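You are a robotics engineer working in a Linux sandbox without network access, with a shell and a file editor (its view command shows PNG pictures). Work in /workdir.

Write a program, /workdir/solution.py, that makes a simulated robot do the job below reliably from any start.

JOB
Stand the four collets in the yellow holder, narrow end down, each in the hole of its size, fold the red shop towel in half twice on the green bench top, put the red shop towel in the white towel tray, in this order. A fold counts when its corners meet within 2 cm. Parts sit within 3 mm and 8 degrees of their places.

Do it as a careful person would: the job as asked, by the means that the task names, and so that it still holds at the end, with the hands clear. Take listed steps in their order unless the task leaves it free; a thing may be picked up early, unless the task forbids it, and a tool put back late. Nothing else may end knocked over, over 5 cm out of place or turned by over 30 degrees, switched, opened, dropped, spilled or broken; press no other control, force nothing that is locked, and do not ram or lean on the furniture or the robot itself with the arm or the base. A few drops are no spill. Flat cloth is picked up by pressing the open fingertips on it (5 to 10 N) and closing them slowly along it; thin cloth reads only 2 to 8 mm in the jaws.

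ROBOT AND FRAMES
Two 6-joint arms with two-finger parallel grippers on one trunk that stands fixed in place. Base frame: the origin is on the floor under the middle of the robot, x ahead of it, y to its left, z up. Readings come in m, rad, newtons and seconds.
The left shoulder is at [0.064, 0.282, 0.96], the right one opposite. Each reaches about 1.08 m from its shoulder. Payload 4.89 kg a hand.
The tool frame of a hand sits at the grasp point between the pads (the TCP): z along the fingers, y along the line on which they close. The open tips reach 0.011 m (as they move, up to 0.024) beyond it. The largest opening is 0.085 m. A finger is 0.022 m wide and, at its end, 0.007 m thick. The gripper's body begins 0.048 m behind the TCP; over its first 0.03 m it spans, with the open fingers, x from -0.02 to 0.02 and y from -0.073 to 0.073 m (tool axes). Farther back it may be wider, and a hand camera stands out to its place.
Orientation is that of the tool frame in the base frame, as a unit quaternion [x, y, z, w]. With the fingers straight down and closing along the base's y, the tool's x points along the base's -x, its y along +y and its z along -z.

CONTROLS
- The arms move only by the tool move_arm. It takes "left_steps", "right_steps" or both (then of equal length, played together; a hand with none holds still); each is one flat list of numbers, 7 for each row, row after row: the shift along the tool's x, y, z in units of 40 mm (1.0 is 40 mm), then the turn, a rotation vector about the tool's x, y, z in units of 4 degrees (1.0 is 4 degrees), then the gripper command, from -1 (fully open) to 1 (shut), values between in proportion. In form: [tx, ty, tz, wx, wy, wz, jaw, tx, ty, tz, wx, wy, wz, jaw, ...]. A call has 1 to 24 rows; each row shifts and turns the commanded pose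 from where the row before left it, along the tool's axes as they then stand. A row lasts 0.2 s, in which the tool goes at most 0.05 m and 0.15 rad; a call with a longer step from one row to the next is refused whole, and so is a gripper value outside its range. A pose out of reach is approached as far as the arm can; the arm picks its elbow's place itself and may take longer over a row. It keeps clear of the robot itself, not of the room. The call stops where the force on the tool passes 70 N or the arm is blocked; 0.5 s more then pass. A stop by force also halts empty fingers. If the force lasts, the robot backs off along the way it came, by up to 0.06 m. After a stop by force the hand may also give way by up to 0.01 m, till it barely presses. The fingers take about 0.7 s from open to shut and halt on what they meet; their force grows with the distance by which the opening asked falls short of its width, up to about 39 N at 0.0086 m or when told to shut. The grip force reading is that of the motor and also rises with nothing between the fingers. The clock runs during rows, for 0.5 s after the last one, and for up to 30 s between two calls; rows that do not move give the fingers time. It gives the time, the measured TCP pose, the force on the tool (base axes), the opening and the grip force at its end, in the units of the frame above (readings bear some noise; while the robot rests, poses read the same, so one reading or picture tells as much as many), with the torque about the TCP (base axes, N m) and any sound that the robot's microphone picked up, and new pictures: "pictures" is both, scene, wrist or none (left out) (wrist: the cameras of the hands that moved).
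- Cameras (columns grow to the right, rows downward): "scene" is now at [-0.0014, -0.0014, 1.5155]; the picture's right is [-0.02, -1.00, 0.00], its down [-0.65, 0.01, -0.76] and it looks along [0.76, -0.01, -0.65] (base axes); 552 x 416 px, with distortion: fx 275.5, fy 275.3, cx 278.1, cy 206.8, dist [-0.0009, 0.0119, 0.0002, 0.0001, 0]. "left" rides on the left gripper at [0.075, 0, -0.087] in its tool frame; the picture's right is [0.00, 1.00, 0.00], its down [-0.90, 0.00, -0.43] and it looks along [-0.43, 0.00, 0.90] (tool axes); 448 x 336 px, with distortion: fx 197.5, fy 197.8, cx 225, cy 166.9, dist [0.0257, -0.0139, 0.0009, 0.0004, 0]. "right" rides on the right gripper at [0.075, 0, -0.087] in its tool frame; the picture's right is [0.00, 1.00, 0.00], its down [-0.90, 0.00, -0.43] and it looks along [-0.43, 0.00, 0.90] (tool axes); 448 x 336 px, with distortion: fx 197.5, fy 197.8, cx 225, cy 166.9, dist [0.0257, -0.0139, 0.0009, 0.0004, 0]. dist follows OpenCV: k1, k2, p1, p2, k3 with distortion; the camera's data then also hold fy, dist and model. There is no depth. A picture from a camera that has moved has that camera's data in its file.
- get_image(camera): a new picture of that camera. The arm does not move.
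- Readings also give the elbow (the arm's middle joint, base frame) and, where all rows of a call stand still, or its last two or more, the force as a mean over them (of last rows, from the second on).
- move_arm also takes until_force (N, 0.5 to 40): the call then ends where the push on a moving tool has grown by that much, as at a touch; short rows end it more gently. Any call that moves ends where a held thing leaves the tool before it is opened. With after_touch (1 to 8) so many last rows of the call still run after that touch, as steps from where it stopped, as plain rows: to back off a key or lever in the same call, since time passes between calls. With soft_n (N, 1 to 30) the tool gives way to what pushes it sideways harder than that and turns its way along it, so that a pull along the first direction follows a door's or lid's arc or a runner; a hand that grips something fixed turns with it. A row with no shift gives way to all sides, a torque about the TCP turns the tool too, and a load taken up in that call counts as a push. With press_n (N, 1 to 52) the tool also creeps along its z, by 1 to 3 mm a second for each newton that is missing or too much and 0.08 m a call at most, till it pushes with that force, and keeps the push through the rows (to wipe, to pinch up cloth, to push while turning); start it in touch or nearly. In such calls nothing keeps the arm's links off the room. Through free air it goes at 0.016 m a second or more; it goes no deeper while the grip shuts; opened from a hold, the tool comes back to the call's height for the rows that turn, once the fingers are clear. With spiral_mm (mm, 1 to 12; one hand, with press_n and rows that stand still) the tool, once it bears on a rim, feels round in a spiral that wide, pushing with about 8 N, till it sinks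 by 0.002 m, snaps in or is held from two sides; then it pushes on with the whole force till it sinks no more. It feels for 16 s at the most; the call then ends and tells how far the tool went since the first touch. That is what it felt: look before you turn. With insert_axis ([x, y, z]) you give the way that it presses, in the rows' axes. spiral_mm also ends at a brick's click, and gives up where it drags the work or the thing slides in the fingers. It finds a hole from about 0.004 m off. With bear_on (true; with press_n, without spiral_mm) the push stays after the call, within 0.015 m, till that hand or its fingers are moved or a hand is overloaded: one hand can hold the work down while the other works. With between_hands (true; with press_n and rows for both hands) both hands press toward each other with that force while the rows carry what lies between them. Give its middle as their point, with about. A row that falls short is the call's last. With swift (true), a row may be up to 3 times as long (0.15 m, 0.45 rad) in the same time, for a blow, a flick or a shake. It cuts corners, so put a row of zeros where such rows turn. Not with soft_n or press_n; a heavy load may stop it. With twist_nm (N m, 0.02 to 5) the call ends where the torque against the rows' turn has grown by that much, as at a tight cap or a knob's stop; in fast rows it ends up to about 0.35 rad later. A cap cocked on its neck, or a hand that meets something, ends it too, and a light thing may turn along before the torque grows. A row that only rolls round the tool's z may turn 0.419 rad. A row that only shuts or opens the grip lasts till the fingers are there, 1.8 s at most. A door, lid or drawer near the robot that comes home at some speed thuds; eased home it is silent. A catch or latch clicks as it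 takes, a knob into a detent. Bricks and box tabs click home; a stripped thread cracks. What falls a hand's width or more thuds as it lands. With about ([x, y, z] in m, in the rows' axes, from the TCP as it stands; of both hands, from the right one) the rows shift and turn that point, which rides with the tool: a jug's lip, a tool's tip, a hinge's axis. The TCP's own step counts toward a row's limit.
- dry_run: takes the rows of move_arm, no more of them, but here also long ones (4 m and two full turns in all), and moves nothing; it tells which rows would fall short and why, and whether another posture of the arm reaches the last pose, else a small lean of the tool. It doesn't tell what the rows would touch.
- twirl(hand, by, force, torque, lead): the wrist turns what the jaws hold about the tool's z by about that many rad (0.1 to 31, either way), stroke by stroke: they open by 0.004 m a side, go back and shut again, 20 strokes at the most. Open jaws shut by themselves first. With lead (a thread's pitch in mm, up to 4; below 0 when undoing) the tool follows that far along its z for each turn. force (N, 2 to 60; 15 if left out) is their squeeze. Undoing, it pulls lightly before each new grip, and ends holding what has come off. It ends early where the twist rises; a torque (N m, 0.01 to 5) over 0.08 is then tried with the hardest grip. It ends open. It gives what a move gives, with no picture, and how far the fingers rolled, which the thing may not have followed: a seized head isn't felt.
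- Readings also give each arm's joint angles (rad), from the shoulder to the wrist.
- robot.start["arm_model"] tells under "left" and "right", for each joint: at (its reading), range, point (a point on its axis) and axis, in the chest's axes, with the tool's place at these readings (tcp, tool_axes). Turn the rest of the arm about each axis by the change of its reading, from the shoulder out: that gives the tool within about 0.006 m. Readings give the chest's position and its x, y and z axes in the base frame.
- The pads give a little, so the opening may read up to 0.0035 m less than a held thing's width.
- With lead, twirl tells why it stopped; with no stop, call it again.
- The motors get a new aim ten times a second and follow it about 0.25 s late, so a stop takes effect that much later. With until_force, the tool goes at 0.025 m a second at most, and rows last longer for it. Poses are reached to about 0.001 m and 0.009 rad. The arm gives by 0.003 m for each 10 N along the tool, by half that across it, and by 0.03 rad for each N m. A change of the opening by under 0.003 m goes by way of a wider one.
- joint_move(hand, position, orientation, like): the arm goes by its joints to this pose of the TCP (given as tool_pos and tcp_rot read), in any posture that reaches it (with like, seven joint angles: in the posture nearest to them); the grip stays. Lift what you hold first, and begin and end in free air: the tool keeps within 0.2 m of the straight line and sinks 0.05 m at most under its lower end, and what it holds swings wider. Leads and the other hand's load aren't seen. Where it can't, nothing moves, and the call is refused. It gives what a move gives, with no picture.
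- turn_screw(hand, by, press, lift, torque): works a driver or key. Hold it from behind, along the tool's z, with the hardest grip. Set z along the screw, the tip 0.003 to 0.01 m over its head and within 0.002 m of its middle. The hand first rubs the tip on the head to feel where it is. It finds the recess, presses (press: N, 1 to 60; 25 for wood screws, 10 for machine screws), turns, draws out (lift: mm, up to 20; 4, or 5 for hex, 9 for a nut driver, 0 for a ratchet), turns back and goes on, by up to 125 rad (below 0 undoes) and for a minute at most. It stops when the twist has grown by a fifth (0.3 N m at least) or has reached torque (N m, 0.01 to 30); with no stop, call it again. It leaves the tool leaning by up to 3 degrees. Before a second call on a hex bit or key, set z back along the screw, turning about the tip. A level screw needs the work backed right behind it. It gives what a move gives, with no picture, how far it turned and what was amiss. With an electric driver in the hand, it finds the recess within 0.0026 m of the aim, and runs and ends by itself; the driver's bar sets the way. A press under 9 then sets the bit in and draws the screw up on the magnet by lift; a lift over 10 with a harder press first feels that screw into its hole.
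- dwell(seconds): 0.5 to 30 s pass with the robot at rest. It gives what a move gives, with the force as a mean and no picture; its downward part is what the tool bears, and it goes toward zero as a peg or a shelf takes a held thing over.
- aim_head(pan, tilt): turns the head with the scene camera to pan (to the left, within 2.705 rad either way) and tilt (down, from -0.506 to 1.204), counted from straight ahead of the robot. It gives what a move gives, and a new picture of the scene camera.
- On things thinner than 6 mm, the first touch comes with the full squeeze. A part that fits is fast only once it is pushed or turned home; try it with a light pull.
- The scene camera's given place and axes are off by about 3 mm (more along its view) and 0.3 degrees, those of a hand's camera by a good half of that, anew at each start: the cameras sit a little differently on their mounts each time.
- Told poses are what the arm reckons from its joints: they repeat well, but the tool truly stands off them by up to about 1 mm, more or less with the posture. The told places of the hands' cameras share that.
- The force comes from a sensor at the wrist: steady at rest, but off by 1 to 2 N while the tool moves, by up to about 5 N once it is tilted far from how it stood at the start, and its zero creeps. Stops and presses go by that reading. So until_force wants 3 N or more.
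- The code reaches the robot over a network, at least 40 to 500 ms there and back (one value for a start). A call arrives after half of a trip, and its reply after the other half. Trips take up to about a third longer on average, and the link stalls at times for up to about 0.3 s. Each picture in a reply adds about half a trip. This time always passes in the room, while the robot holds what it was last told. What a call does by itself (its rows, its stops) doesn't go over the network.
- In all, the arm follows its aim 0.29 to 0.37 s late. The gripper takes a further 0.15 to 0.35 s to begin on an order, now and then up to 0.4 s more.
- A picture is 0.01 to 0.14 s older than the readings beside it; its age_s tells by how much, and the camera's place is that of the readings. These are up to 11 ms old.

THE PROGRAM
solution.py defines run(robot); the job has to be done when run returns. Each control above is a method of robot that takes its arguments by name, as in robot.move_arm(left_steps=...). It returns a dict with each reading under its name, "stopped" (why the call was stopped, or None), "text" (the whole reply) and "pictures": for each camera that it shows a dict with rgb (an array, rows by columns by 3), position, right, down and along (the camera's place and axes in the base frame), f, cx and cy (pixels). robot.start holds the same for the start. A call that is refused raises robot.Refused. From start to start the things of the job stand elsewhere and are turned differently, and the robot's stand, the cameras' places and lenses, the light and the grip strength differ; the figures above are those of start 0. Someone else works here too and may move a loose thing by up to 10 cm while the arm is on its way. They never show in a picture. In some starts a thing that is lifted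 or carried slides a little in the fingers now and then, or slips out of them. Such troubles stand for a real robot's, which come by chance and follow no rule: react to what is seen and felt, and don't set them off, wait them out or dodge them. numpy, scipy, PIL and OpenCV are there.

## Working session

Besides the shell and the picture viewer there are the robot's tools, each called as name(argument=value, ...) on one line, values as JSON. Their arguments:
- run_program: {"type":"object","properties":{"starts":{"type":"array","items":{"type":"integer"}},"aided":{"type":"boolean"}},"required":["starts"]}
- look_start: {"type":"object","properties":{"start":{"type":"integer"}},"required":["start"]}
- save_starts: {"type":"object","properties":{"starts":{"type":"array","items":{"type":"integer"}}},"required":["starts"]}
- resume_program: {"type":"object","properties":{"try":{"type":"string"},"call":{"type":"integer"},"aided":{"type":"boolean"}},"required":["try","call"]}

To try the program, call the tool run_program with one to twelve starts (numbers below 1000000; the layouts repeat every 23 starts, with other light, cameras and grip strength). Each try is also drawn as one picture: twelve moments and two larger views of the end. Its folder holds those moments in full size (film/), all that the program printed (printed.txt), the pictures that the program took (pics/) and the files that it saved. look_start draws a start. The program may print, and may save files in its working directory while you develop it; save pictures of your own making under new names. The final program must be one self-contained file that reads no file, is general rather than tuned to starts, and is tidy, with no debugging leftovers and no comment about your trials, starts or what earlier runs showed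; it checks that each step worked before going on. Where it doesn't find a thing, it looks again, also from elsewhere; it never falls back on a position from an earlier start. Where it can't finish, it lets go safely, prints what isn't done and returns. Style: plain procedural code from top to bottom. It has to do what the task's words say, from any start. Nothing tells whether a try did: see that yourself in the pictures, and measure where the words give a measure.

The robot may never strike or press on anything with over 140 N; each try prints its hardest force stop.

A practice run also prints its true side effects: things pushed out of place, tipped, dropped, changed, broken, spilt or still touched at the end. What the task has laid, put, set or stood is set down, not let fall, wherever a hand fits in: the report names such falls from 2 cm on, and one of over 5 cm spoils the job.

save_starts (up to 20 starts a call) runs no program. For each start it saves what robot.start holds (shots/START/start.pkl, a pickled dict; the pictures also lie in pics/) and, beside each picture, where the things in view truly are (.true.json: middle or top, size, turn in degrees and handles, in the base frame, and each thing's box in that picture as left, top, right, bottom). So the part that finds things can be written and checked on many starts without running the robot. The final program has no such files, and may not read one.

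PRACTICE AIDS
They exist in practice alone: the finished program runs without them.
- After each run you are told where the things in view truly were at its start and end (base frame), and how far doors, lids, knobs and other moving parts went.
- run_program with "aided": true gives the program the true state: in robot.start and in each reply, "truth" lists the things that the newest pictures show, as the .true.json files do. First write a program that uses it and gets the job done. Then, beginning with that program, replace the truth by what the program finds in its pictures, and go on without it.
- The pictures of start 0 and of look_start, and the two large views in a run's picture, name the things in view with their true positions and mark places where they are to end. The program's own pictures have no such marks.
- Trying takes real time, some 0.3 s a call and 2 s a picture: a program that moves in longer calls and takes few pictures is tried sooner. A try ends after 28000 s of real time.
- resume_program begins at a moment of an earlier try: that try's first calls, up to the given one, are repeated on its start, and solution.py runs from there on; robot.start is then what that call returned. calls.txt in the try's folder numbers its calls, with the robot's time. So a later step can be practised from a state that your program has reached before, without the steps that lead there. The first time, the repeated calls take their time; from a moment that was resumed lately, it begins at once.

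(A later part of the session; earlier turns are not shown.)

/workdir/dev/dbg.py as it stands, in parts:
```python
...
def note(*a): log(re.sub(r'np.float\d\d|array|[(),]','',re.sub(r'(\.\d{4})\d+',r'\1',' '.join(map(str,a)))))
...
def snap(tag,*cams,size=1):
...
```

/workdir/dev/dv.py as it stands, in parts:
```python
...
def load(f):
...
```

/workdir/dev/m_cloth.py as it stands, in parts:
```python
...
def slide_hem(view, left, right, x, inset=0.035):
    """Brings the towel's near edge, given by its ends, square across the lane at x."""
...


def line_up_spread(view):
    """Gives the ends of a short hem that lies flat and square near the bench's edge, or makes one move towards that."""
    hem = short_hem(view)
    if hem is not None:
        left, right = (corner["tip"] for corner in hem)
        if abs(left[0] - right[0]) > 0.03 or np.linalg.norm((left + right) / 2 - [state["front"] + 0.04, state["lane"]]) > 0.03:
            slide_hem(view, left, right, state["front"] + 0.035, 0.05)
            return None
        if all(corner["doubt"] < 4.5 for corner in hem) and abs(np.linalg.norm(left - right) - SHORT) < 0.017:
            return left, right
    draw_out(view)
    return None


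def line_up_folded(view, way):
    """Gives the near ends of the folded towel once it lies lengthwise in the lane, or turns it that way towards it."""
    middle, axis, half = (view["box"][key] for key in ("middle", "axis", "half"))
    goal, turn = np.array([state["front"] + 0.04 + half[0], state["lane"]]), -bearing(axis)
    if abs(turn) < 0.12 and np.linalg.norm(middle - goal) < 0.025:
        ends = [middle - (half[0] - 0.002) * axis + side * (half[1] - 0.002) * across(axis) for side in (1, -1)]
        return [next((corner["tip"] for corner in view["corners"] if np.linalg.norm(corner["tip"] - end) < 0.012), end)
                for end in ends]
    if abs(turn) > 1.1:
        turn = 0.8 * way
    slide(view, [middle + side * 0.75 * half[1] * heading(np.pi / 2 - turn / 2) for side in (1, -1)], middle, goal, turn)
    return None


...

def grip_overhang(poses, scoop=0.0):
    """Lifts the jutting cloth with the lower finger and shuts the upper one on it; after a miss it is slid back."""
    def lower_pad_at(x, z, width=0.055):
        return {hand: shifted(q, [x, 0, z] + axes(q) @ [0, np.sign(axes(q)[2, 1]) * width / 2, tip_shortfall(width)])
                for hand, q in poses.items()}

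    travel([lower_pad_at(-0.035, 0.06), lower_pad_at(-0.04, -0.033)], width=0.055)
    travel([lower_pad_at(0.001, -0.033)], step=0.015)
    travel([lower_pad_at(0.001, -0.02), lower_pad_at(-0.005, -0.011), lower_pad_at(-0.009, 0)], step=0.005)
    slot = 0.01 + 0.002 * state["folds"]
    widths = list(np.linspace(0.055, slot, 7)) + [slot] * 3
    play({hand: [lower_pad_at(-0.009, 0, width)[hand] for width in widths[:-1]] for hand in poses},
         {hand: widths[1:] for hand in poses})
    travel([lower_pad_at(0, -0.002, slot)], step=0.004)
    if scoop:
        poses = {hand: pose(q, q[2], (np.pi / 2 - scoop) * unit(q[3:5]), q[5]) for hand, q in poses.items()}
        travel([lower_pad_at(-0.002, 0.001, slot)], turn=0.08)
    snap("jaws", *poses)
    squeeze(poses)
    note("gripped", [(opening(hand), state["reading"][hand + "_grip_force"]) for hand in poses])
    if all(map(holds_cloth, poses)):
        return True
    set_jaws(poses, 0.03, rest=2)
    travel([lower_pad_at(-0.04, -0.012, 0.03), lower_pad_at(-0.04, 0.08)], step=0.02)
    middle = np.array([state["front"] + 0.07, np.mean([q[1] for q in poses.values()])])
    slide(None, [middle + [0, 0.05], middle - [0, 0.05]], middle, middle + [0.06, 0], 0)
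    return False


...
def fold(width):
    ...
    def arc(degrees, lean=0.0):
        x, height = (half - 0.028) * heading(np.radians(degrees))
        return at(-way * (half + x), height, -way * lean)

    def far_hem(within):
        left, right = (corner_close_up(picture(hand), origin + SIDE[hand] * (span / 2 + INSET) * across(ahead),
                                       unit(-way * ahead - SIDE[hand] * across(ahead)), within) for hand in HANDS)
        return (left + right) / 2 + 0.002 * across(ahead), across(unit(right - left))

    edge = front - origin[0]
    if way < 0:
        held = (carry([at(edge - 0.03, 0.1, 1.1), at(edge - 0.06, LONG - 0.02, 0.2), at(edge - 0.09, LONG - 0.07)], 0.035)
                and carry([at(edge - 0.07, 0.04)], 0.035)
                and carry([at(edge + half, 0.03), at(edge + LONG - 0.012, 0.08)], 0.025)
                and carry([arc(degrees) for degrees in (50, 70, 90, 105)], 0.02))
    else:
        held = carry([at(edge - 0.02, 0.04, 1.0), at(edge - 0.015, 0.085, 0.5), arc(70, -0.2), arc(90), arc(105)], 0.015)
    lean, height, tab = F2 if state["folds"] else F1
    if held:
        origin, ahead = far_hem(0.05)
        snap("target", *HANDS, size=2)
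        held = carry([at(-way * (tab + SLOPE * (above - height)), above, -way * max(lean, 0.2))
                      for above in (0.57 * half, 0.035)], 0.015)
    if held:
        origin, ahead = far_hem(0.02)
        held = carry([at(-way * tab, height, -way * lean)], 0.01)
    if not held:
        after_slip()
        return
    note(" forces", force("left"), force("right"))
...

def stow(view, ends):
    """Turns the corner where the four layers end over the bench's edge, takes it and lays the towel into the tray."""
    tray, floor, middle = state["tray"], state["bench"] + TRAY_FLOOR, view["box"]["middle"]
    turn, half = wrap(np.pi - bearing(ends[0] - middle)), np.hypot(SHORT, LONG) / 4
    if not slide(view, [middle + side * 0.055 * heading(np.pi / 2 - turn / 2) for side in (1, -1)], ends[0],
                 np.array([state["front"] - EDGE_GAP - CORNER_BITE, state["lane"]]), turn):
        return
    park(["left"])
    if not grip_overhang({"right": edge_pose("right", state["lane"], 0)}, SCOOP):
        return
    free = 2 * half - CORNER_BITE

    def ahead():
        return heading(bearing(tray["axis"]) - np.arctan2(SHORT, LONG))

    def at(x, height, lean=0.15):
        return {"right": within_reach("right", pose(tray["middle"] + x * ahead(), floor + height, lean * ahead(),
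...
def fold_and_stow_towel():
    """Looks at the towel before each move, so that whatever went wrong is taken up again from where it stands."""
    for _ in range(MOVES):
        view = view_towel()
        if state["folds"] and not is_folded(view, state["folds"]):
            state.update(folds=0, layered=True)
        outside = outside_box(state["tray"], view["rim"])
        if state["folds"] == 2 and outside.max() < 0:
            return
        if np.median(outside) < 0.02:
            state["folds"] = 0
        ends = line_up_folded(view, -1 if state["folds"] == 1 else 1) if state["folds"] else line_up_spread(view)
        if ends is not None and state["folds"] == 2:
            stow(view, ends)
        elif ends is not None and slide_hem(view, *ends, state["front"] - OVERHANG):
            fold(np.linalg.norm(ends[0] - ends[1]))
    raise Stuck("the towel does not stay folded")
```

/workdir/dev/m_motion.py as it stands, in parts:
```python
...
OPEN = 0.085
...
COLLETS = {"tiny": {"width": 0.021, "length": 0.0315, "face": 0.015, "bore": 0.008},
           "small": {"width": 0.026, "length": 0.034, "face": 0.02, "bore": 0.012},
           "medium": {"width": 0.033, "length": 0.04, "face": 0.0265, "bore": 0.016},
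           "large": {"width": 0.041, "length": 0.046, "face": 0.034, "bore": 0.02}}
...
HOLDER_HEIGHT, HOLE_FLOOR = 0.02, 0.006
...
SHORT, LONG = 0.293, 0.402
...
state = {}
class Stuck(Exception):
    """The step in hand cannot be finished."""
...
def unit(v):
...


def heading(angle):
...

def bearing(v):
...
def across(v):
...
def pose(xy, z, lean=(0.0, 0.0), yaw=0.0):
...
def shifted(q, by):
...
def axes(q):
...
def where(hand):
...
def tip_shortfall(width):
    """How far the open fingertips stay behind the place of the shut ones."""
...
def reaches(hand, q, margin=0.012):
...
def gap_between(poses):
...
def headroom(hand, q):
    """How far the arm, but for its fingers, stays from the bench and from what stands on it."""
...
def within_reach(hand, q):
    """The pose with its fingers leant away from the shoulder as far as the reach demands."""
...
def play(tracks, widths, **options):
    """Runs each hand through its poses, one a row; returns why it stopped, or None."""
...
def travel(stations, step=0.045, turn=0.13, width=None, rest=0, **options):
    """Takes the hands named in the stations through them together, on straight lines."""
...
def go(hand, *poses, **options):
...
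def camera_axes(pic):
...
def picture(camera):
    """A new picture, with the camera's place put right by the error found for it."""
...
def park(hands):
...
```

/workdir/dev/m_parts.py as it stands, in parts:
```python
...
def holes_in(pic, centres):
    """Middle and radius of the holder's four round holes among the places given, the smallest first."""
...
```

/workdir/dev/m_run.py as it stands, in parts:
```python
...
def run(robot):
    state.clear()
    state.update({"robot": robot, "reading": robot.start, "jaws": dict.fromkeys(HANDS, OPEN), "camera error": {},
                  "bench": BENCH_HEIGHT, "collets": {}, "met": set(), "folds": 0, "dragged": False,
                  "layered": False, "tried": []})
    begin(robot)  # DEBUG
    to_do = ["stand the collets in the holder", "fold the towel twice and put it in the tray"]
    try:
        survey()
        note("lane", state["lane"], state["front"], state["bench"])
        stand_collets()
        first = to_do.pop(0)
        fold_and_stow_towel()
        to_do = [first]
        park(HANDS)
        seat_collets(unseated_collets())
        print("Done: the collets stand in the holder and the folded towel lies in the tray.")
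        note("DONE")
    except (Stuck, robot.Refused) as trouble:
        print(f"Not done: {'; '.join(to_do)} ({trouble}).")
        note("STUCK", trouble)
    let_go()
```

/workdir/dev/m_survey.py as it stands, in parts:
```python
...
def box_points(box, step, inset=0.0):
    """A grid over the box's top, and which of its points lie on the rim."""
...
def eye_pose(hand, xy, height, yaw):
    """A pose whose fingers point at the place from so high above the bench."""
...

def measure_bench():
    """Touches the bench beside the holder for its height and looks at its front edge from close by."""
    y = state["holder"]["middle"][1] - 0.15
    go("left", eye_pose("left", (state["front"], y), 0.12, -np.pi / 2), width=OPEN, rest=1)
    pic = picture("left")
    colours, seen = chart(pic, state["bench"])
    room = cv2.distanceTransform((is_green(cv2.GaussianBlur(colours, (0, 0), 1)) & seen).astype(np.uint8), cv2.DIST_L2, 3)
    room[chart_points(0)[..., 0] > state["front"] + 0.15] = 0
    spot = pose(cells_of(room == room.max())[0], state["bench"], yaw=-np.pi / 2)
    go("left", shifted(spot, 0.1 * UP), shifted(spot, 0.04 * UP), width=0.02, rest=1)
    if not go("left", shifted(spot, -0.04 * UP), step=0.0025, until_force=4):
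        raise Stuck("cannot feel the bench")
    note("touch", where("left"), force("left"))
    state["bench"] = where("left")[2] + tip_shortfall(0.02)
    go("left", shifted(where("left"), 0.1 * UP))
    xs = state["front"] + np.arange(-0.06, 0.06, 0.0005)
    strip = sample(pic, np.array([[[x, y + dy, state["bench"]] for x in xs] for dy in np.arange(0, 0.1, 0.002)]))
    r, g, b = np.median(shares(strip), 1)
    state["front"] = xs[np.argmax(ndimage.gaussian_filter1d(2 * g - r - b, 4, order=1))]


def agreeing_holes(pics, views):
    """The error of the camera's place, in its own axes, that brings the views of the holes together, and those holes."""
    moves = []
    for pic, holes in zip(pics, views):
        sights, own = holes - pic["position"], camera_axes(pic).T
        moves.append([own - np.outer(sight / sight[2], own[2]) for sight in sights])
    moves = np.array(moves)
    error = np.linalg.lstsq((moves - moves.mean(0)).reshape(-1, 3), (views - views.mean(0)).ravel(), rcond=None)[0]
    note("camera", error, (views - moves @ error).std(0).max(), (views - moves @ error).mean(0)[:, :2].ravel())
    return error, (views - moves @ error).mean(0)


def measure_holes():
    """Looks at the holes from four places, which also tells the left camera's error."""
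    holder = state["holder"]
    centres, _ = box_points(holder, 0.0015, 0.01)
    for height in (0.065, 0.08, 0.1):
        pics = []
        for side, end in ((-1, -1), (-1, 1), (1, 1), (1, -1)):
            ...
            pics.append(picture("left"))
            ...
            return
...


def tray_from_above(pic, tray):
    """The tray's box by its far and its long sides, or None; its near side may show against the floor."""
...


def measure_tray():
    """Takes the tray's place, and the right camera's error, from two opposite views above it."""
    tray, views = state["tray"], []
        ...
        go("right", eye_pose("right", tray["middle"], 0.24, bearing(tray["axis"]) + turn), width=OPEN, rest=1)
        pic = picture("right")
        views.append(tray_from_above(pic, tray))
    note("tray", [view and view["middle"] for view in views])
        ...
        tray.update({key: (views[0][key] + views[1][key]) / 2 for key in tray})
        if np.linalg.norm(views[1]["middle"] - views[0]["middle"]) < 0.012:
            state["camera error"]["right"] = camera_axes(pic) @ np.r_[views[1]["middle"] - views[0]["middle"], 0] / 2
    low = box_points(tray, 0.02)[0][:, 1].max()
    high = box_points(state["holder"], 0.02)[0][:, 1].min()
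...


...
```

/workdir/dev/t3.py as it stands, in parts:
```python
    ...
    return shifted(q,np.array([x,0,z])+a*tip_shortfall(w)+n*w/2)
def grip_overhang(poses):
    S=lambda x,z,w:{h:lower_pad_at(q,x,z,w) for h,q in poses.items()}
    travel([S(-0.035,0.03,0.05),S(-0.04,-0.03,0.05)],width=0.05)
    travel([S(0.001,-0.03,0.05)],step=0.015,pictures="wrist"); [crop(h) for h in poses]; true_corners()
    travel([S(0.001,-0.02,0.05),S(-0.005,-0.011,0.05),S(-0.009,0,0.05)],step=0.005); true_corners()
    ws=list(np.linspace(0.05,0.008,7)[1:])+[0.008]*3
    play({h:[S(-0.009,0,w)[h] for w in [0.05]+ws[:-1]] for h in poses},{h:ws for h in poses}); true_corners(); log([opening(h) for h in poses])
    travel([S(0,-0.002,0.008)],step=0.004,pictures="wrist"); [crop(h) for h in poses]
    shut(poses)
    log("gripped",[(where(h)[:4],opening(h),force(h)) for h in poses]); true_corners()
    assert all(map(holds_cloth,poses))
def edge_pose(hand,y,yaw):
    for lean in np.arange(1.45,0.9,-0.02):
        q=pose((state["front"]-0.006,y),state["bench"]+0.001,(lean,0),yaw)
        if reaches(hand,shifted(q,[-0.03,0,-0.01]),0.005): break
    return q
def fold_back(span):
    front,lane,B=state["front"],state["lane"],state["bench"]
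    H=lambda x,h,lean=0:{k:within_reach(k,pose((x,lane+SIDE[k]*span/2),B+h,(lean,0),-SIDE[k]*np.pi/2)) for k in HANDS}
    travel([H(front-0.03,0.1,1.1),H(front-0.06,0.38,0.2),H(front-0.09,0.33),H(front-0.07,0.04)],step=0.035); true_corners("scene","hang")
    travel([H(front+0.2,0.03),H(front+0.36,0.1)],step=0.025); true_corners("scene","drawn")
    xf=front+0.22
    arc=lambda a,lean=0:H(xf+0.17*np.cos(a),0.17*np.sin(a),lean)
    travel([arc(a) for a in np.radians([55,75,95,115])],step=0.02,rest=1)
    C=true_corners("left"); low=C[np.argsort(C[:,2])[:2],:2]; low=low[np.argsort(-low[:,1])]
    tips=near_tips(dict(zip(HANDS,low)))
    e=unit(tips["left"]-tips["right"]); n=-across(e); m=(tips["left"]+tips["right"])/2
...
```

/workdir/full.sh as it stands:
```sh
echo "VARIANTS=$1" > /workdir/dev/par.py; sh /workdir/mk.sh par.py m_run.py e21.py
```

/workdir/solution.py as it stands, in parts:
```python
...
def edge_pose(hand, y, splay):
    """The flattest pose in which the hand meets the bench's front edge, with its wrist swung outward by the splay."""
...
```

View /workdir/v/a.png

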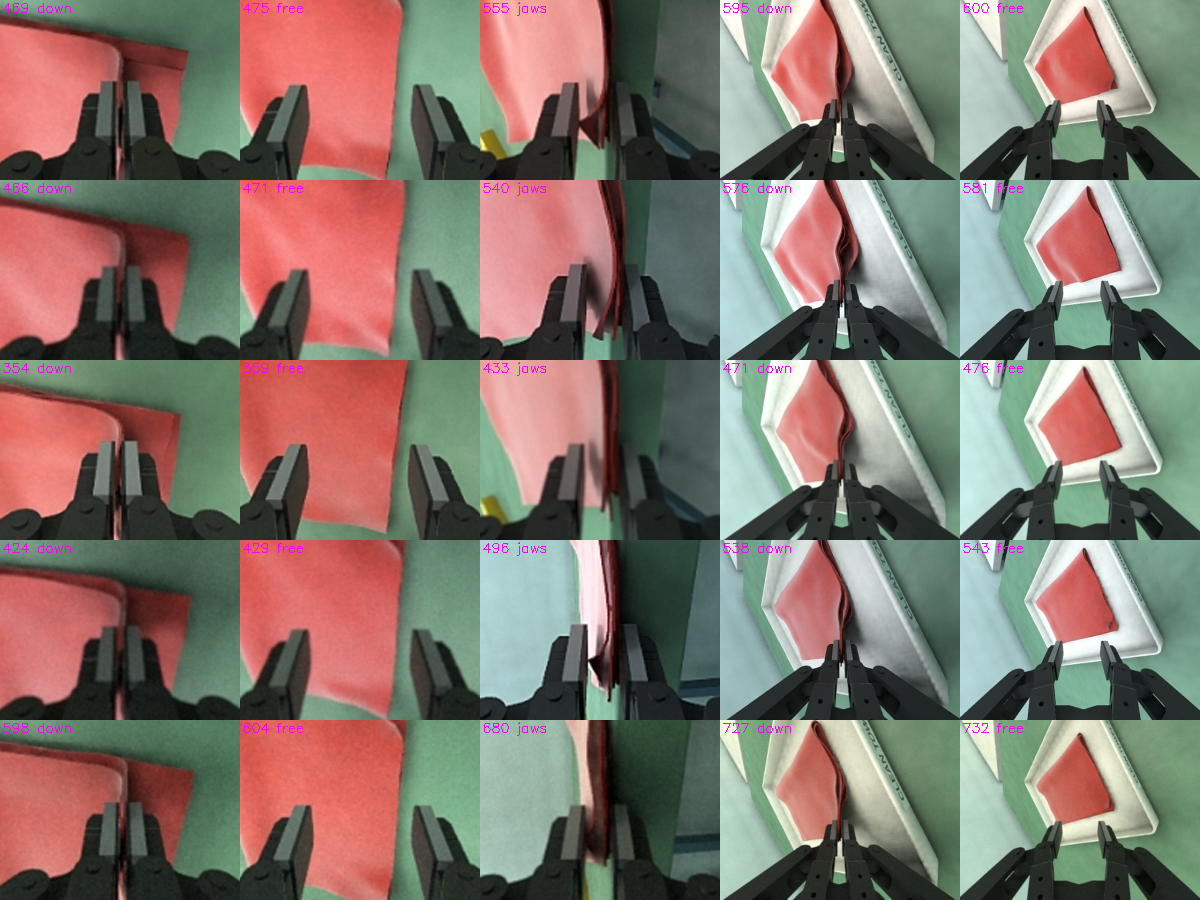

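```bash
cd /workdir && sh S.sh 044 | grep -o '^[^ ]*\|\[-\?[0-9]* -\?[0-9]* 0\.[0-9. ]*\]' | tr '\n' ' ' | sed 's/044_/\n/g;s/ 0\./ ./g' | cut -c1-200; python3 - <<'P'
p='/workdir/dev/m_survey.py'; s=open(p).read()
a=s.index('def agreeing_holes'); b=s.index('def tray_from_above')
s=s[:a]+'''def view_holes(hand, height, shift, yaw):
    """Where a hand's camera sees the holes, and how those places hang on an error in its own; None if it sees none."""
    holder = state["holder"]
    go(hand, eye_pose(hand, holder["middle"] + shift * holder["axis"], HOLDER_HEIGHT + height, yaw), width=OPEN, rest=1)
    pic = picture(hand)
    holes, own = holes_in(pic, box_points(holder, 0.0015, 0.01)[0]), camera_axes(pic).T
    if holes is None:
        return None
    return holes[:, :3], [own - np.outer(sight / sight[2], own[2]) for sight in holes[:, :3] - pic["position"]]


def measure_holes():
    """Looks at the holes from four places; what brings those views together is the left camera's error."""
    holder = state["holder"]
    for height in (0.065, 0.08, 0.1):
        views = [view_holes("left", height, 0.035 * end, bearing(holder["axis"]) + side * np.pi / 2)
                 for side, end in ((1, -1), (1, 1), (-1, 1), (-1, -1))]
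        if all(views) and np.ptp([view[0] for view in views], axis=0).max() < 0.015:
            break
    else:
        raise Stuck("cannot see the holder's four holes")
    seen, moves = map(np.array, zip(*views))
    error = np.linalg.pinv((moves - moves.mean(0)).reshape(-1, 3)) @ (seen - seen.mean(0)).ravel()
    holes = (seen - moves @ error).mean(0)
    note("camera", error, (seen - moves @ error).std(0).max(), holes[:, :2].ravel())
    line = (holes[-1] - holes[0])[:2]
    holder.update(middle=holes[0, :2] + line / 2, axis=unit(line) * np.sign(line @ holder["axis"]))
    state["holes"], state["camera error"]["left"] = dict(zip(COLLETS, holes)), error


def match_right_camera():
    """Takes the right camera's error from where it sees the holes."""
    park(["left"])
    view = view_holes("right", 0.1, 0, -2.2)
    if view:
        off, moves = (view[0] - list(state["holes"].values())).ravel(), np.vstack(view[1])
        error = np.linalg.pinv(moves) @ off
        note("camera", error, abs(moves @ error - off).max(), where("right"))
        if abs(moves @ error - off).max() < 0.0015:
            state["camera error"]["right"] = error


'''+s[b:]
s=s.replace('''    """Takes the tray's place, and the right camera's error, from two opposite views above it."""''','''    """Takes the tray's place from two opposite views above it, and the lane that is free between tray and holder."""''')
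s=s.replace('''        pic = picture("right")
        views.append(tray_from_above(pic, tray))''','''        views.append(tray_from_above(picture("right"), tray))''')
a=s.index('''        if np.linalg.norm(views[1]["middle"] - views[0]["middle"]) < 0.012:'''); b=s.index('''    low = box_points(tray''')
s=s[:a]+s[b:]
s=s.replace('''    measure_bench()
    measure_tray()''','''    measure_bench()
    measure_holes()
    match_right_camera()
    measure_tray()''')
open(p,'w').write(s)
p='/workdir/dev/m_collets.py'; s=open(p).read(); s=s.replace("    measure_holes()\n",""); open(p,'w').write(s)

p='/workdir/dev/m_cloth.py'; s=open(p).read()
a=s.index('def grip_overhang'); b=s.index('''    snap("jaws", *poses)''')
s=s[:a]+'''def grip_overhang(poses):
    """Lifts the jutting cloth with the lower finger and shuts the upper one on it; after a miss it is slid back.

    The jaws draw back a little as they shut, which strokes a curled corner flat. Four layers are first bent
    upward as they will be when laid down, so that they don't shift against each other then.
    """
    def lower_pad_at(x, z, width=0.055):
        return {hand: shifted(q, [x, 0, z] + axes(q) @ [0, np.sign(axes(q)[2, 1]) * width / 2, tip_shortfall(width)])
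                for hand, q in poses.items()}

    def narrow(xs, z, widths):
        play({hand: [lower_pad_at(x, z, width)[hand] for x, width in zip(xs, widths)] for hand in poses},
             {hand: [*widths[1:], widths[-1]] for hand in poses})

    travel([lower_pad_at(-0.035, 0.06), lower_pad_at(-0.04, -0.033)], width=0.055)
    travel([lower_pad_at(0.001, -0.033)], step=0.015)
    travel([lower_pad_at(0.001, -0.02), lower_pad_at(-0.005, -0.011), lower_pad_at(-0.009, 0)], step=0.005)
    slot = 0.01 + 0.002 * state["folds"]
    if state["folds"] < 2:
        narrow([-0.009] * 9, 0, [*np.linspace(0.055, slot, 7), slot, slot])
        travel([lower_pad_at(0.002, -0.002, slot), lower_pad_at(0, -0.002, slot)], step=0.004)
    else:
        poses = {hand: pose(q, q[2], unit(q[3:5]), q[5]) for hand, q in poses.items()}
        travel([lower_pad_at(0.004, 0.003)], turn=0.08)
        narrow([0.004] * 4 + [*np.linspace(0.004, -0.003, 6)], 0.002, [*np.linspace(0.055, 0.009, 8), 0.009, 0.009])
'''+s[b:]
s=s.replace(''', 0)}, SCOOP)''',''', 0)})''')
s=s.replace('''            slide_hem(view, left, right, state["front"] + 0.035, 0.05)
''','''            if abs(left[0] - right[0]) > 0.08:
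                state["open side"] = np.sign(left[0] - right[0])
            slide_hem(view, left, right, state["front"] + 0.035, 0.05)
''')
s=s.replace('''or makes one move towards that."""''','''or makes one move towards that.

    The side to which the halved towel will lie open is chosen so that the corner last dragged by ends lowest.
    """''')
s=s.replace('''def line_up_folded(view, way):
    """Gives the near ends of the folded towel once it lies lengthwise in the lane, or turns it that way towards it."""''','''def line_up_folded(view):
    """Gives the near ends of the folded towel once it lies lengthwise in the lane, or turns it towards that."""''')
s=s.replace("turn = 0.8 * way",'''turn = (-0.8 if state["folds"] == 1 else 0.8) * state["open side"]''')
s=s.replace('''line_up_folded(view, -1 if state["folds"] == 1 else 1)''','line_up_folded(view)')
s=s.replace("def stow(view, ends):","def stow(view, corner):").replace("bearing(ends[0] - middle)","bearing(corner - middle)").replace("for side in (1, -1)], ends[0],","for side in (1, -1)], corner,")
s=s.replace("stow(view, ends)",'stow(view, ends[0] if state["open side"] > 0 else ends[1])')
s=s.replace('''bearing(tray["axis"]) - np.arctan2(SHORT, LONG)''','''bearing(tray["axis"]) - state["open side"] * np.arctan2(SHORT, LONG)''')
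s=s.replace('''return (left + right) / 2 + 0.002 * across(ahead), across''','''return (left + right) / 2, across''')
s=s.replace("tab + SLOPE * (","tab + 0.9 * (").replace('F2 if state["folds"] else F1','(0.25, 0.024, 0.025) if state["folds"] else (0.2, 0.016, 0.027)')
s=s.replace("-way * max(lean, 0.2))","-way * lean)")
open(p,'w').write(s)
p='/workdir/dev/m_run.py'; s=open(p).read(); s=s.replace('''"layered": False,''','''"layered": False, "open side": 1,'''); open(p,'w').write(s)
P
sh full.sh '[dict(MOVES=24)]'; cat > dev/t5.py <<'P'
import sys,re,json,glob; sys.path[:0]=['/workdir','/workdir/dev']
import numpy as np, solution as S
np.set_printoptions(precision=2,suppress=True,linewidth=200)
S.state.update(bench=.74,front=.61,obstacles=np.zeros((1,4)))
for y in (0.15,0.25,0.35): q=S.eye_pose("right",(0.8,y),0.12,-2.2); print(q,S.reaches("right",q),round(S.headroom("right",q),3), round(S.gap_between({"right":q,"left":S.pose((0.55,0.55),1.05,yaw=-1.2)}),3))
for mid,ang in (((0.87,-0.479),31),((0.938,-0.407),-18),((0.819,-0.473),-27),((0.783,-0.327),-2),((0.918,-0.455),24),((0.94,-0.5),30),((0.94,-0.5),-30)):
    out=[]
    for side in (1,-1):
        a=S.heading(np.radians(ang)-side*np.arctan2(S.SHORT,S.LONG)); half=.124; free=.216
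        for x,h,l in ((half+.015,free+.05,.15),(half-.025,free-.01,.4),(.038-half,.02,.7)):
            q=S.pose(mid+x*a,.744+h,l*a,S.bearing(a)+np.pi/2); w=S.within_reach("right",q); out+=[w[3:5]@a,w[3:5]@S.across(a)]
        out.append(q[5])
    print(mid,ang,np.array(out))
P
python3 dev/t5.py
```

```text
start23 [5 8 .97 .0328] [6 8 .96 .033] [6 8 .96 .033] [14 5 .94 .0289] [13 5 .95 .0282] [12 5 .95 .0337] [16 8 .90 .0525] 
start25 [3 8 .98 .0237] [5 6 .98 .0313] [6 6 .98 .0473] [10 6 .98 .0245] [11 4 .97 .0341] [13 4 .97 .0334] [14 4 .97 .03] 
start27 [5 8 .97 .0757] [5 8 .97 .0448] [3 9 .98 .0527] [10 6 .98 .0222] [11 4 .97 .0329] [14 4 .96 .033] [15 6 .97 .0221] 
start29 [4 9 .97 .0333] [5 8 .97 .0397] [4 8 .97 .0565] [12 1 .97 .0322] [12 2 .97 .0273] [14 3 .96 .0379] [15 6 .90 .0282] 
start32 [5 10 .97 .0661] [6 8 .96 .0597] [6 8 .97 .0451] [12 8 .95 .0308] [15 4 .95 .0279] [14 3 .97 .0268] [15 4 .95 .025] 
start35 [4 8 .96 .0289] [6 8 .96 .0352] [2 10 .96 .0513] [16 4 .94 .0349] [14 3 .94 .121] [16 1 .95 .0427] [11 4 .96 .0205] 
start36 [4 8 .97 .0468] [4 7 .98 .0442] [2 6 .98 .0594] [12 5 .97 .0334] [14 3 .96 .0459] [13 3 .97 .0288] [14 4 .98 .0296] 
start37 [4 7 .97 .0183] [7 7 .97 .034] [6 6 .98 .043] [13 6 .97 .0232] [13 4 .97 .0187] [13 4 .97 .0209] [13 4 .97 .0207] 
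[ 0.79  0.15  0.86  0.13  0.08 -2.2 ] True 0.162 0.327
[ 0.78  0.24  0.86  0.32  0.24 -2.2 ] True 0.155 0.298
[ 0.77  0.32  0.86  0.56  0.49 -2.2 ] True 0.138 0.249
(0.87, -0.479) 31 [ 0.36 -0.03  0.4   0.    0.7  -0.    1.48  0.15  0.    0.4  -0.    0.7   0.    2.74]
(0.938, -0.407) -18 [ 0.36  0.23  0.4   0.    0.7   0.    0.63  0.57 -0.2   0.4  -0.    0.7   0.    1.89]
(0.819, -0.473) -27 [ 0.15 -0.    0.4   0.    0.7   0.    0.47  0.19 -0.02  0.4  -0.    0.7   0.    1.73]
(0.783, -0.327) -2 [ 0.15 -0.    0.4   0.    0.7   0.    0.91  0.15  0.    0.4  -0.    0.7   0.    2.17]
(0.918, -0.455) 24 [ 0.52  0.01  0.4   0.    0.7  -0.    1.36  0.22 -0.22  0.4   0.    0.7   0.    2.62]
(0.94, -0.5) 30 [ 0.65 -0.06  0.4   0.    0.7   0.    1.46  0.19 -0.24  0.39 -0.05  0.7  -0.    2.72]
(0.94, -0.5) -30 [ 0.33  0.26  0.4   0.    0.7   0.    0.42  0.63 -0.17  0.4  -0.    0.7  -0.    1.68]
```

```bash
cd /workdir && python3 - <<'P'
import pickle,numpy as np,sys
sys.path[:0]=['/workdir']
import solution as S
from scipy.spatial.transform import Rotation as R
from scipy.optimize import least_squares
np.set_printoptions(precision=2,suppress=True,linewidth=200)
d=pickle.load(open('shots/0/start.pkl','rb')); m=d['arm_model']['right']; J=m['joints'] if 'joints' in m else m
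print([j['range'] for j in J])
def fk(a):
    p=np.array(m['tcp']); Q=np.array(m['tool_axes']).T
    for j,x in list(zip(J,a))[::-1]:
        r=R.from_rotvec(np.array(j['axis'])*(x-j['at'])).as_matrix(); p=j['point']+r@(p-j['point']); Q=r@Q
    return p+[0,0,.96],Q
a=np.array([j['at'] for j in J])
def path(qs):
    b=a.copy(); last=S.pose((0.56,-0.25),1.0)
    for q in qs:
        for w in np.linspace(last,q,15):
            def f(x):
                p,Q=fk(x); return np.r_[p+S.TIP*Q[:,2]-w[:3],0.3*(Q-S.axes(w)).ravel()]
            b=least_squares(f,b).x
        last=q; print(q,b)
S.state.update(bench=.74,front=.61)
e=S.edge_pose("right",0,0); e2=e.copy(); e2[5]*=-1
path([e,S.pose((0.92,-0.35),1.0,(0.05,0.13),2.74),S.pose((0.84,-0.56),0.764,(0.27,0.64),2.74)]); path([e2,S.pose((0.84,-0.56),0.764,(0.27,0.64),-0.4)])
P
```

```text
Traceback (most recent call last):
  File "<stdin>", line 8, in <module>
TypeError: string indices must be integers, not 'str'
```

```bash
cd /workdir && ls && wc -l dev/m_*.py && cat build.py full.sh D.sh && cat dev/m_motion.py
```

```text
D.sh
L.sh
S.sh
__pycache__
build.py
cr.sh
dev
ex.sh
full.sh
mk.sh
pics
runs
shots
solution.py
start0
v
  497 dev/m_cloth.py
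  251 dev/m_collets.py
  263 dev/m_motion.py
   43 dev/m_outline.py
  146 dev/m_parts.py
   43 dev/m_run.py
  218 dev/m_survey.py
  106 dev/m_vision.py
 1567 total
import ast,re,sys
src="".join(open(f"/workdir/dev/m_{n}.py").read()+"\n\n" for n in "motion vision parts survey collets outline cloth run".split())
lines=src.split("\n"); drop=set()
DBG={"note","snap","shot","show_view"}
isdbg=lambda n:isinstance(n,ast.Expr) and isinstance(n.value,ast.Call) and getattr(n.value.func,"id",None) in DBG
for n in ast.walk(ast.parse(src)):
    if isdbg(n) or (isinstance(n,ast.If) and all(map(isdbg,n.body)) and not n.orelse): drop|=set(range(n.lineno-1,n.end_lineno))
out="\n".join(l for i,l in enumerate(lines) if i not in drop and "# DEBUG" not in l)
out=re.sub(r"\n{4,}","\n\n\n",out).strip()+"\n"
compile(out,"s","exec"); open("/workdir/solution.py","w").write(out)
print(len(out.split("\n")),"lines; long:",[i+1 for i,l in enumerate(out.split("\n")) if len(l)>120])
echo "VARIANTS=$1" > /workdir/dev/par.py; sh /workdir/mk.sh par.py m_run.py e21.py
date; sh /workdir/S.sh "$@" | python3 -c "
import sys,re
for l in sys.stdin:
    l=re.sub(r' \[-?\d+ -?\d+ [\d. ]+\]|@\d+| (jaws|down|hang|half|free)\([\d,]+\)|\([\d,]+\)| X var','',l)
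    print(re.sub(r'(V\d\d )+(V\d\d)',r'\2',l).strip()[:420])"
python3 /workdir/dev/lay.py "$@"
import itertools

import cv2
import numpy as np
from scipy import ndimage, optimize
from scipy.spatial.transform import Rotation

HANDS = ("left", "right")
SIDE = {"left": 1, "right": -1}
OTHER = {"left": "right", "right": "left"}
OPEN = 0.085
TIP = 0.024
UP = np.array([0.0, 0.0, 1.0])
YAWS = np.radians(np.arange(-150, 151, 15))
ALL_ROUND = np.array([[np.cos(a), np.sin(a), 0] for a in np.arange(24) * np.pi / 12])
DOWNWARD = np.diag([-1.0, 1.0, -1.0])

CELL = 0.0015
CHART_CORNER = np.array([1.25, 0.85])
CHART_SHAPE = (500, 1134)

# One finger's outline in the picture of its hand's camera, in focal lengths from the middle.
FINGER_OPEN = np.array([[-1.3, 0.45], [-0.78, 0.36], [-0.64, 0.33], [-0.45, 0.1], [-0.31, 0.1], [-0.3, 0.3],
                        [-0.42, 0.6], [0, 0.6], [0, 1], [-1.3, 1]])
FINGER_SHUT = np.array([[-1.3, 0.9], [-0.5, 0.4], [-0.3, 0.36], [-0.15, 0.03], [0.04, 0.03], [0.04, 0.3],
                        [0.04, 0.6], [0, 0.6], [0, 1], [-1.3, 1]])

COLLETS = {"tiny": {"width": 0.021, "length": 0.0315, "face": 0.015, "bore": 0.008},
           "small": {"width": 0.026, "length": 0.034, "face": 0.02, "bore": 0.012},
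           "medium": {"width": 0.033, "length": 0.04, "face": 0.0265, "bore": 0.016},
           "large": {"width": 0.041, "length": 0.046, "face": 0.034, "bore": 0.02}}

BENCH_HEIGHT = 0.74
HOLDER_HEIGHT, HOLE_FLOOR = 0.02, 0.006
TRAY_HEIGHT, TRAY_FLOOR, TRAY_HALF = 0.03, 0.004, np.array([0.146, 0.119])

SHORT, LONG = 0.293, 0.402
SIZES = [(LONG, SHORT), (SHORT, LONG / 2), (LONG / 2, SHORT / 2)]
PLEAT, PLEAT_INSET = 0.046, 0.042
OVERHANG, EDGE_GAP, INSET = 0.025, 0.006, 0.014
MOVES = 50
CORNER_BITE, LEAD = 0.032, 0.054

state = {}


class Stuck(Exception):
    """The step in hand cannot be finished."""


# ---------------------------------------------------------------- poses
# A pose is (x, y, z, lean x, lean y, yaw): the place of the shut fingertips, the way and the
# angle by which the fingers point off the plumb line, and the hand's turn about them.

def unit(v):
    return np.asarray(v, float) / max(np.linalg.norm(v), 1e-9)


def heading(angle):
    return np.array([np.cos(angle), np.sin(angle)])


def bearing(v):
    return float(np.arctan2(v[1], v[0]))


def wrap(angle):
    return (angle + np.pi) % (2 * np.pi) - np.pi


def across(v):
    return np.array([-v[1], v[0]])


def pose(xy, z, lean=(0.0, 0.0), yaw=0.0):
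    return np.array([xy[0], xy[1], z, lean[0], lean[1], yaw], float)


def shifted(q, by):
    return q + np.r_[by, np.zeros(6 - len(by))]


def axes(q):
    turn = Rotation.from_rotvec([q[4], -q[3], 0]) * Rotation.from_rotvec([0, 0, q[5]])
    return turn.as_matrix() @ DOWNWARD


def pose_from(tip, rot):
    lean = unit(rot[:2, 2]) * np.arccos(np.clip(-rot[2, 2], -1, 1))
    spin = Rotation.from_rotvec([-lean[1], lean[0], 0]).as_matrix() @ rot @ DOWNWARD
    return pose(tip, tip[2], lean, bearing(spin[:, 0]))


def where(hand):
    rot = Rotation.from_quat(state["reading"][hand + "_tcp_rot"]).as_matrix()
    return pose_from(np.array(state["reading"][hand + "_tool_pos"]) + TIP * rot[:, 2], rot)


def opening(hand):
    return state["reading"][hand + "_grip_width"]


def force(hand):
    return np.array(state["reading"][hand + "_wrist_force"])


def tip_shortfall(width):
    """How far the open fingertips stay behind the place of the shut ones."""
    return float(np.interp(width, [0, 0.02, 0.04, 0.06, OPEN], [0, 0.0004, 0.002, 0.0055, 0.013]))


def arm_joints(hand, q):
    """Middles of the wrist joints and of the elbow, and what is left of the reach or of the wrist's range."""
    along = axes(q)[:, 2]
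    base = np.array([0.06, 0.42 * SIDE[hand], 0.96])
    wrist = q[:3] - (0.242 + TIP) * along
    out = (wrist - base)[:2]
    ahead = heading(bearing(out) + SIDE[hand] * np.arcsin(min(1, 0.134 / np.linalg.norm(out))))
    normal = np.r_[across(ahead), 0]
    knuckle = wrist - 0.1 * unit(np.cross(along, normal))
    cuff = knuckle + SIDE[hand] * 0.134 * normal
    span = np.linalg.norm(cuff - base)
    way = (cuff - base) / span
    foot = min(0.425, (0.425 ** 2 - 0.392 ** 2 + span ** 2) / (2 * span))
    elbow = base + foot * way + np.sqrt(0.425 ** 2 - foot ** 2) * np.cross(way, normal)
    bend = bearing([(cuff - elbow)[:2] @ ahead, (elbow - cuff)[2]]) + bearing([-along[2], along[:2] @ ahead])
    return wrist, knuckle, cuff, elbow, min(0.817 - span, 0.2 * (3.19 - bend))


def reaches(hand, q, margin=0.012):
    return arm_joints(hand, q)[4] > margin


def arm_balls(hand, q):
    """Balls (x, y, z, radius) that cover the hand, its camera, the forearm and the elbow."""
    rot = axes(q)
    wrist, knuckle, cuff, elbow, _ = arm_joints(hand, q)
    own = np.array([[0, 0, -0.02, 0.025], [0, 0.035, -0.08, 0.035], [0, -0.035, -0.08, 0.035],
                    [0.075, 0, -0.115, 0.035], [0, 0, -0.14, 0.048], [0, 0, -0.2, 0.048],
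                    [0, 0, -0.28, 0.055]])
    balls = [np.r_[q[:3] + rot @ b[:3], b[3]] for b in own]
    for a, b, count in ((wrist, knuckle, 2), (knuckle, cuff, 2), (cuff, elbow, 6)):
        balls += [np.r_[a + (b - a) * (k + 1) / count, 0.055] for k in range(count)]
    return np.array(balls + [np.r_[elbow + knuckle - cuff, 0.1]])


def ball_gap(a, b):
    return np.min(np.linalg.norm(a[:, None, :3] - b[None, :, :3], axis=2) - a[:, None, 3] - b[None, :, 3], initial=1)


def gap_between(poses):
    return ball_gap(*(arm_balls(hand, poses[hand]) for hand in HANDS))


def headroom(hand, q):
    """How far the arm, but for its fingers, stays from the bench and from what stands on it."""
    balls = arm_balls(hand, q)[1:]
    off = np.hypot(np.maximum(state["front"] - balls[:, 0], 0), np.maximum(balls[:, 2] - state["bench"], 0))
    return min(np.min(off - balls[:, 3]), ball_gap(balls, state["obstacles"]))


def finger_room(q, width, others):
    """How far the fingers, opened so wide, stay from the balls given."""
    own = np.array([[x, side * (width / 2 + r - 0.001), -z - tip_shortfall(width), r] for side in (1, -1)
                    for x, z, r in ((0.007, 0.005, 0.005), (0, 0.005, 0.005), (-0.007, 0.005, 0.005),
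                                    (0.006, 0.018, 0.006), (-0.006, 0.018, 0.006), (0, 0.042, 0.014))])
    return ball_gap(np.c_[q[:3] + own[:, :3] @ axes(q).T, own[:, 3]], others)


def outward(hand, xy):
    return unit(np.asarray(xy[:2]) - [0.06, 0.3 * SIDE[hand]])


def within_reach(hand, q):
    """The pose with its fingers leant away from the shoulder as far as the reach demands."""
    for part in np.linspace(0, 1, 19):
        leant = pose(q, q[2], (1 - part) * q[3:5] + part * 0.9 * outward(hand, q), q[5])
        if reaches(hand, leant):
            break
    return leant


# ---------------------------------------------------------------- moving

def rows_between(poses, widths):
    rows = []
    for a, b, width in zip(poses, poses[1:], widths):
        ra, rb = axes(a), axes(b)
        shift = ra.T @ ((b[:3] - TIP * rb[:, 2]) - (a[:3] - TIP * ra[:, 2]))
        turn = Rotation.from_matrix(ra.T @ rb).as_rotvec()
        rows += [*(shift / 0.04), *(turn / np.radians(4)), np.clip(1 - 2 * width / OPEN, -1, 1)]
    return [float(value) for value in rows]


def play(tracks, widths, **options):
    """Runs each hand through its poses, one a row; returns why it stopped, or None."""
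    count = len(next(iter(tracks.values())))
    size = int(np.ceil(count / np.ceil(count / 24)))
    last = {hand: where(hand) for hand in tracks}
    for first in range(0, count, size):
        steps = {}
        for hand, track in tracks.items():
            part, jaws = track[first:first + size], widths[hand][first:first + size]
            steps[hand + "_steps"] = rows_between([last[hand], *part], jaws)
            last[hand], state["jaws"][hand] = part[-1], jaws[-1]
        state["reading"] = state["robot"].move_arm(**steps, **options)
        if state["reading"]["stopped"]:
            break
    return state["reading"]["stopped"]


def travel(stations, step=0.045, turn=0.13, width=None, rest=0, **options):
    """Takes the hands named in the stations through them together, on straight lines."""
    last = {hand: where(hand) for hand in stations[0]}
    tracks = {hand: [] for hand in last}
    for station in stations:
        count = 1
        for hand, q in station.items():
            far = np.linalg.norm((q - last[hand])[:3])
            angle = np.linalg.norm((q - last[hand])[3:5]) + abs(q[5] - last[hand][5])
            count = max(count, int(np.ceil(max(far / step, angle / turn, (far + TIP * angle) / 0.048))))
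        for hand, q in station.items():
            tracks[hand] += list(np.linspace(last[hand], q, count + 1)[1:])
            last[hand] = q
    tracks = {hand: track + track[-1:] * rest for hand, track in tracks.items()}
    widths = {hand: [state["jaws"][hand] if width is None else width] * len(tracks[hand]) for hand in tracks}
    return play(tracks, widths, **options)


def go(hand, *poses, **options):
    return travel([{hand: q} for q in poses], **options)


def set_jaws(hands, width, rest=1):
    return travel([{hand: where(hand) for hand in hands}], width=width, rest=rest)


def dwell(seconds):
    state["reading"] = state["robot"].dwell(seconds=seconds)


def squeeze(hands):
    """Shuts the jaws and waits until their force has built up."""
    set_jaws(hands, 0, rest=2)
    for _ in range(3):
        if all(state["reading"][hand + "_grip_force"] > 15 or opening(hand) < 0.0004 for hand in hands):
            break
        set_jaws(hands, 0)


def camera_axes(pic):
    return np.array([pic["right"], pic["down"], pic["along"]])


def picture(camera):
    """A new picture, with the camera's place put right by the error found for it."""
    pic = dict(state["robot"].get_image(camera=camera)["pictures"][camera], opening=opening(camera))
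    pic["position"] = np.array(pic["position"]) - state["camera error"].get(camera, np.zeros(3)) @ camera_axes(pic)
    return pic


def park(hands):
    travel([{hand: pose((0.55, 0.55 * SIDE[hand]), 1.05, yaw=-SIDE[hand] * 1.2) for hand in hands}])
```

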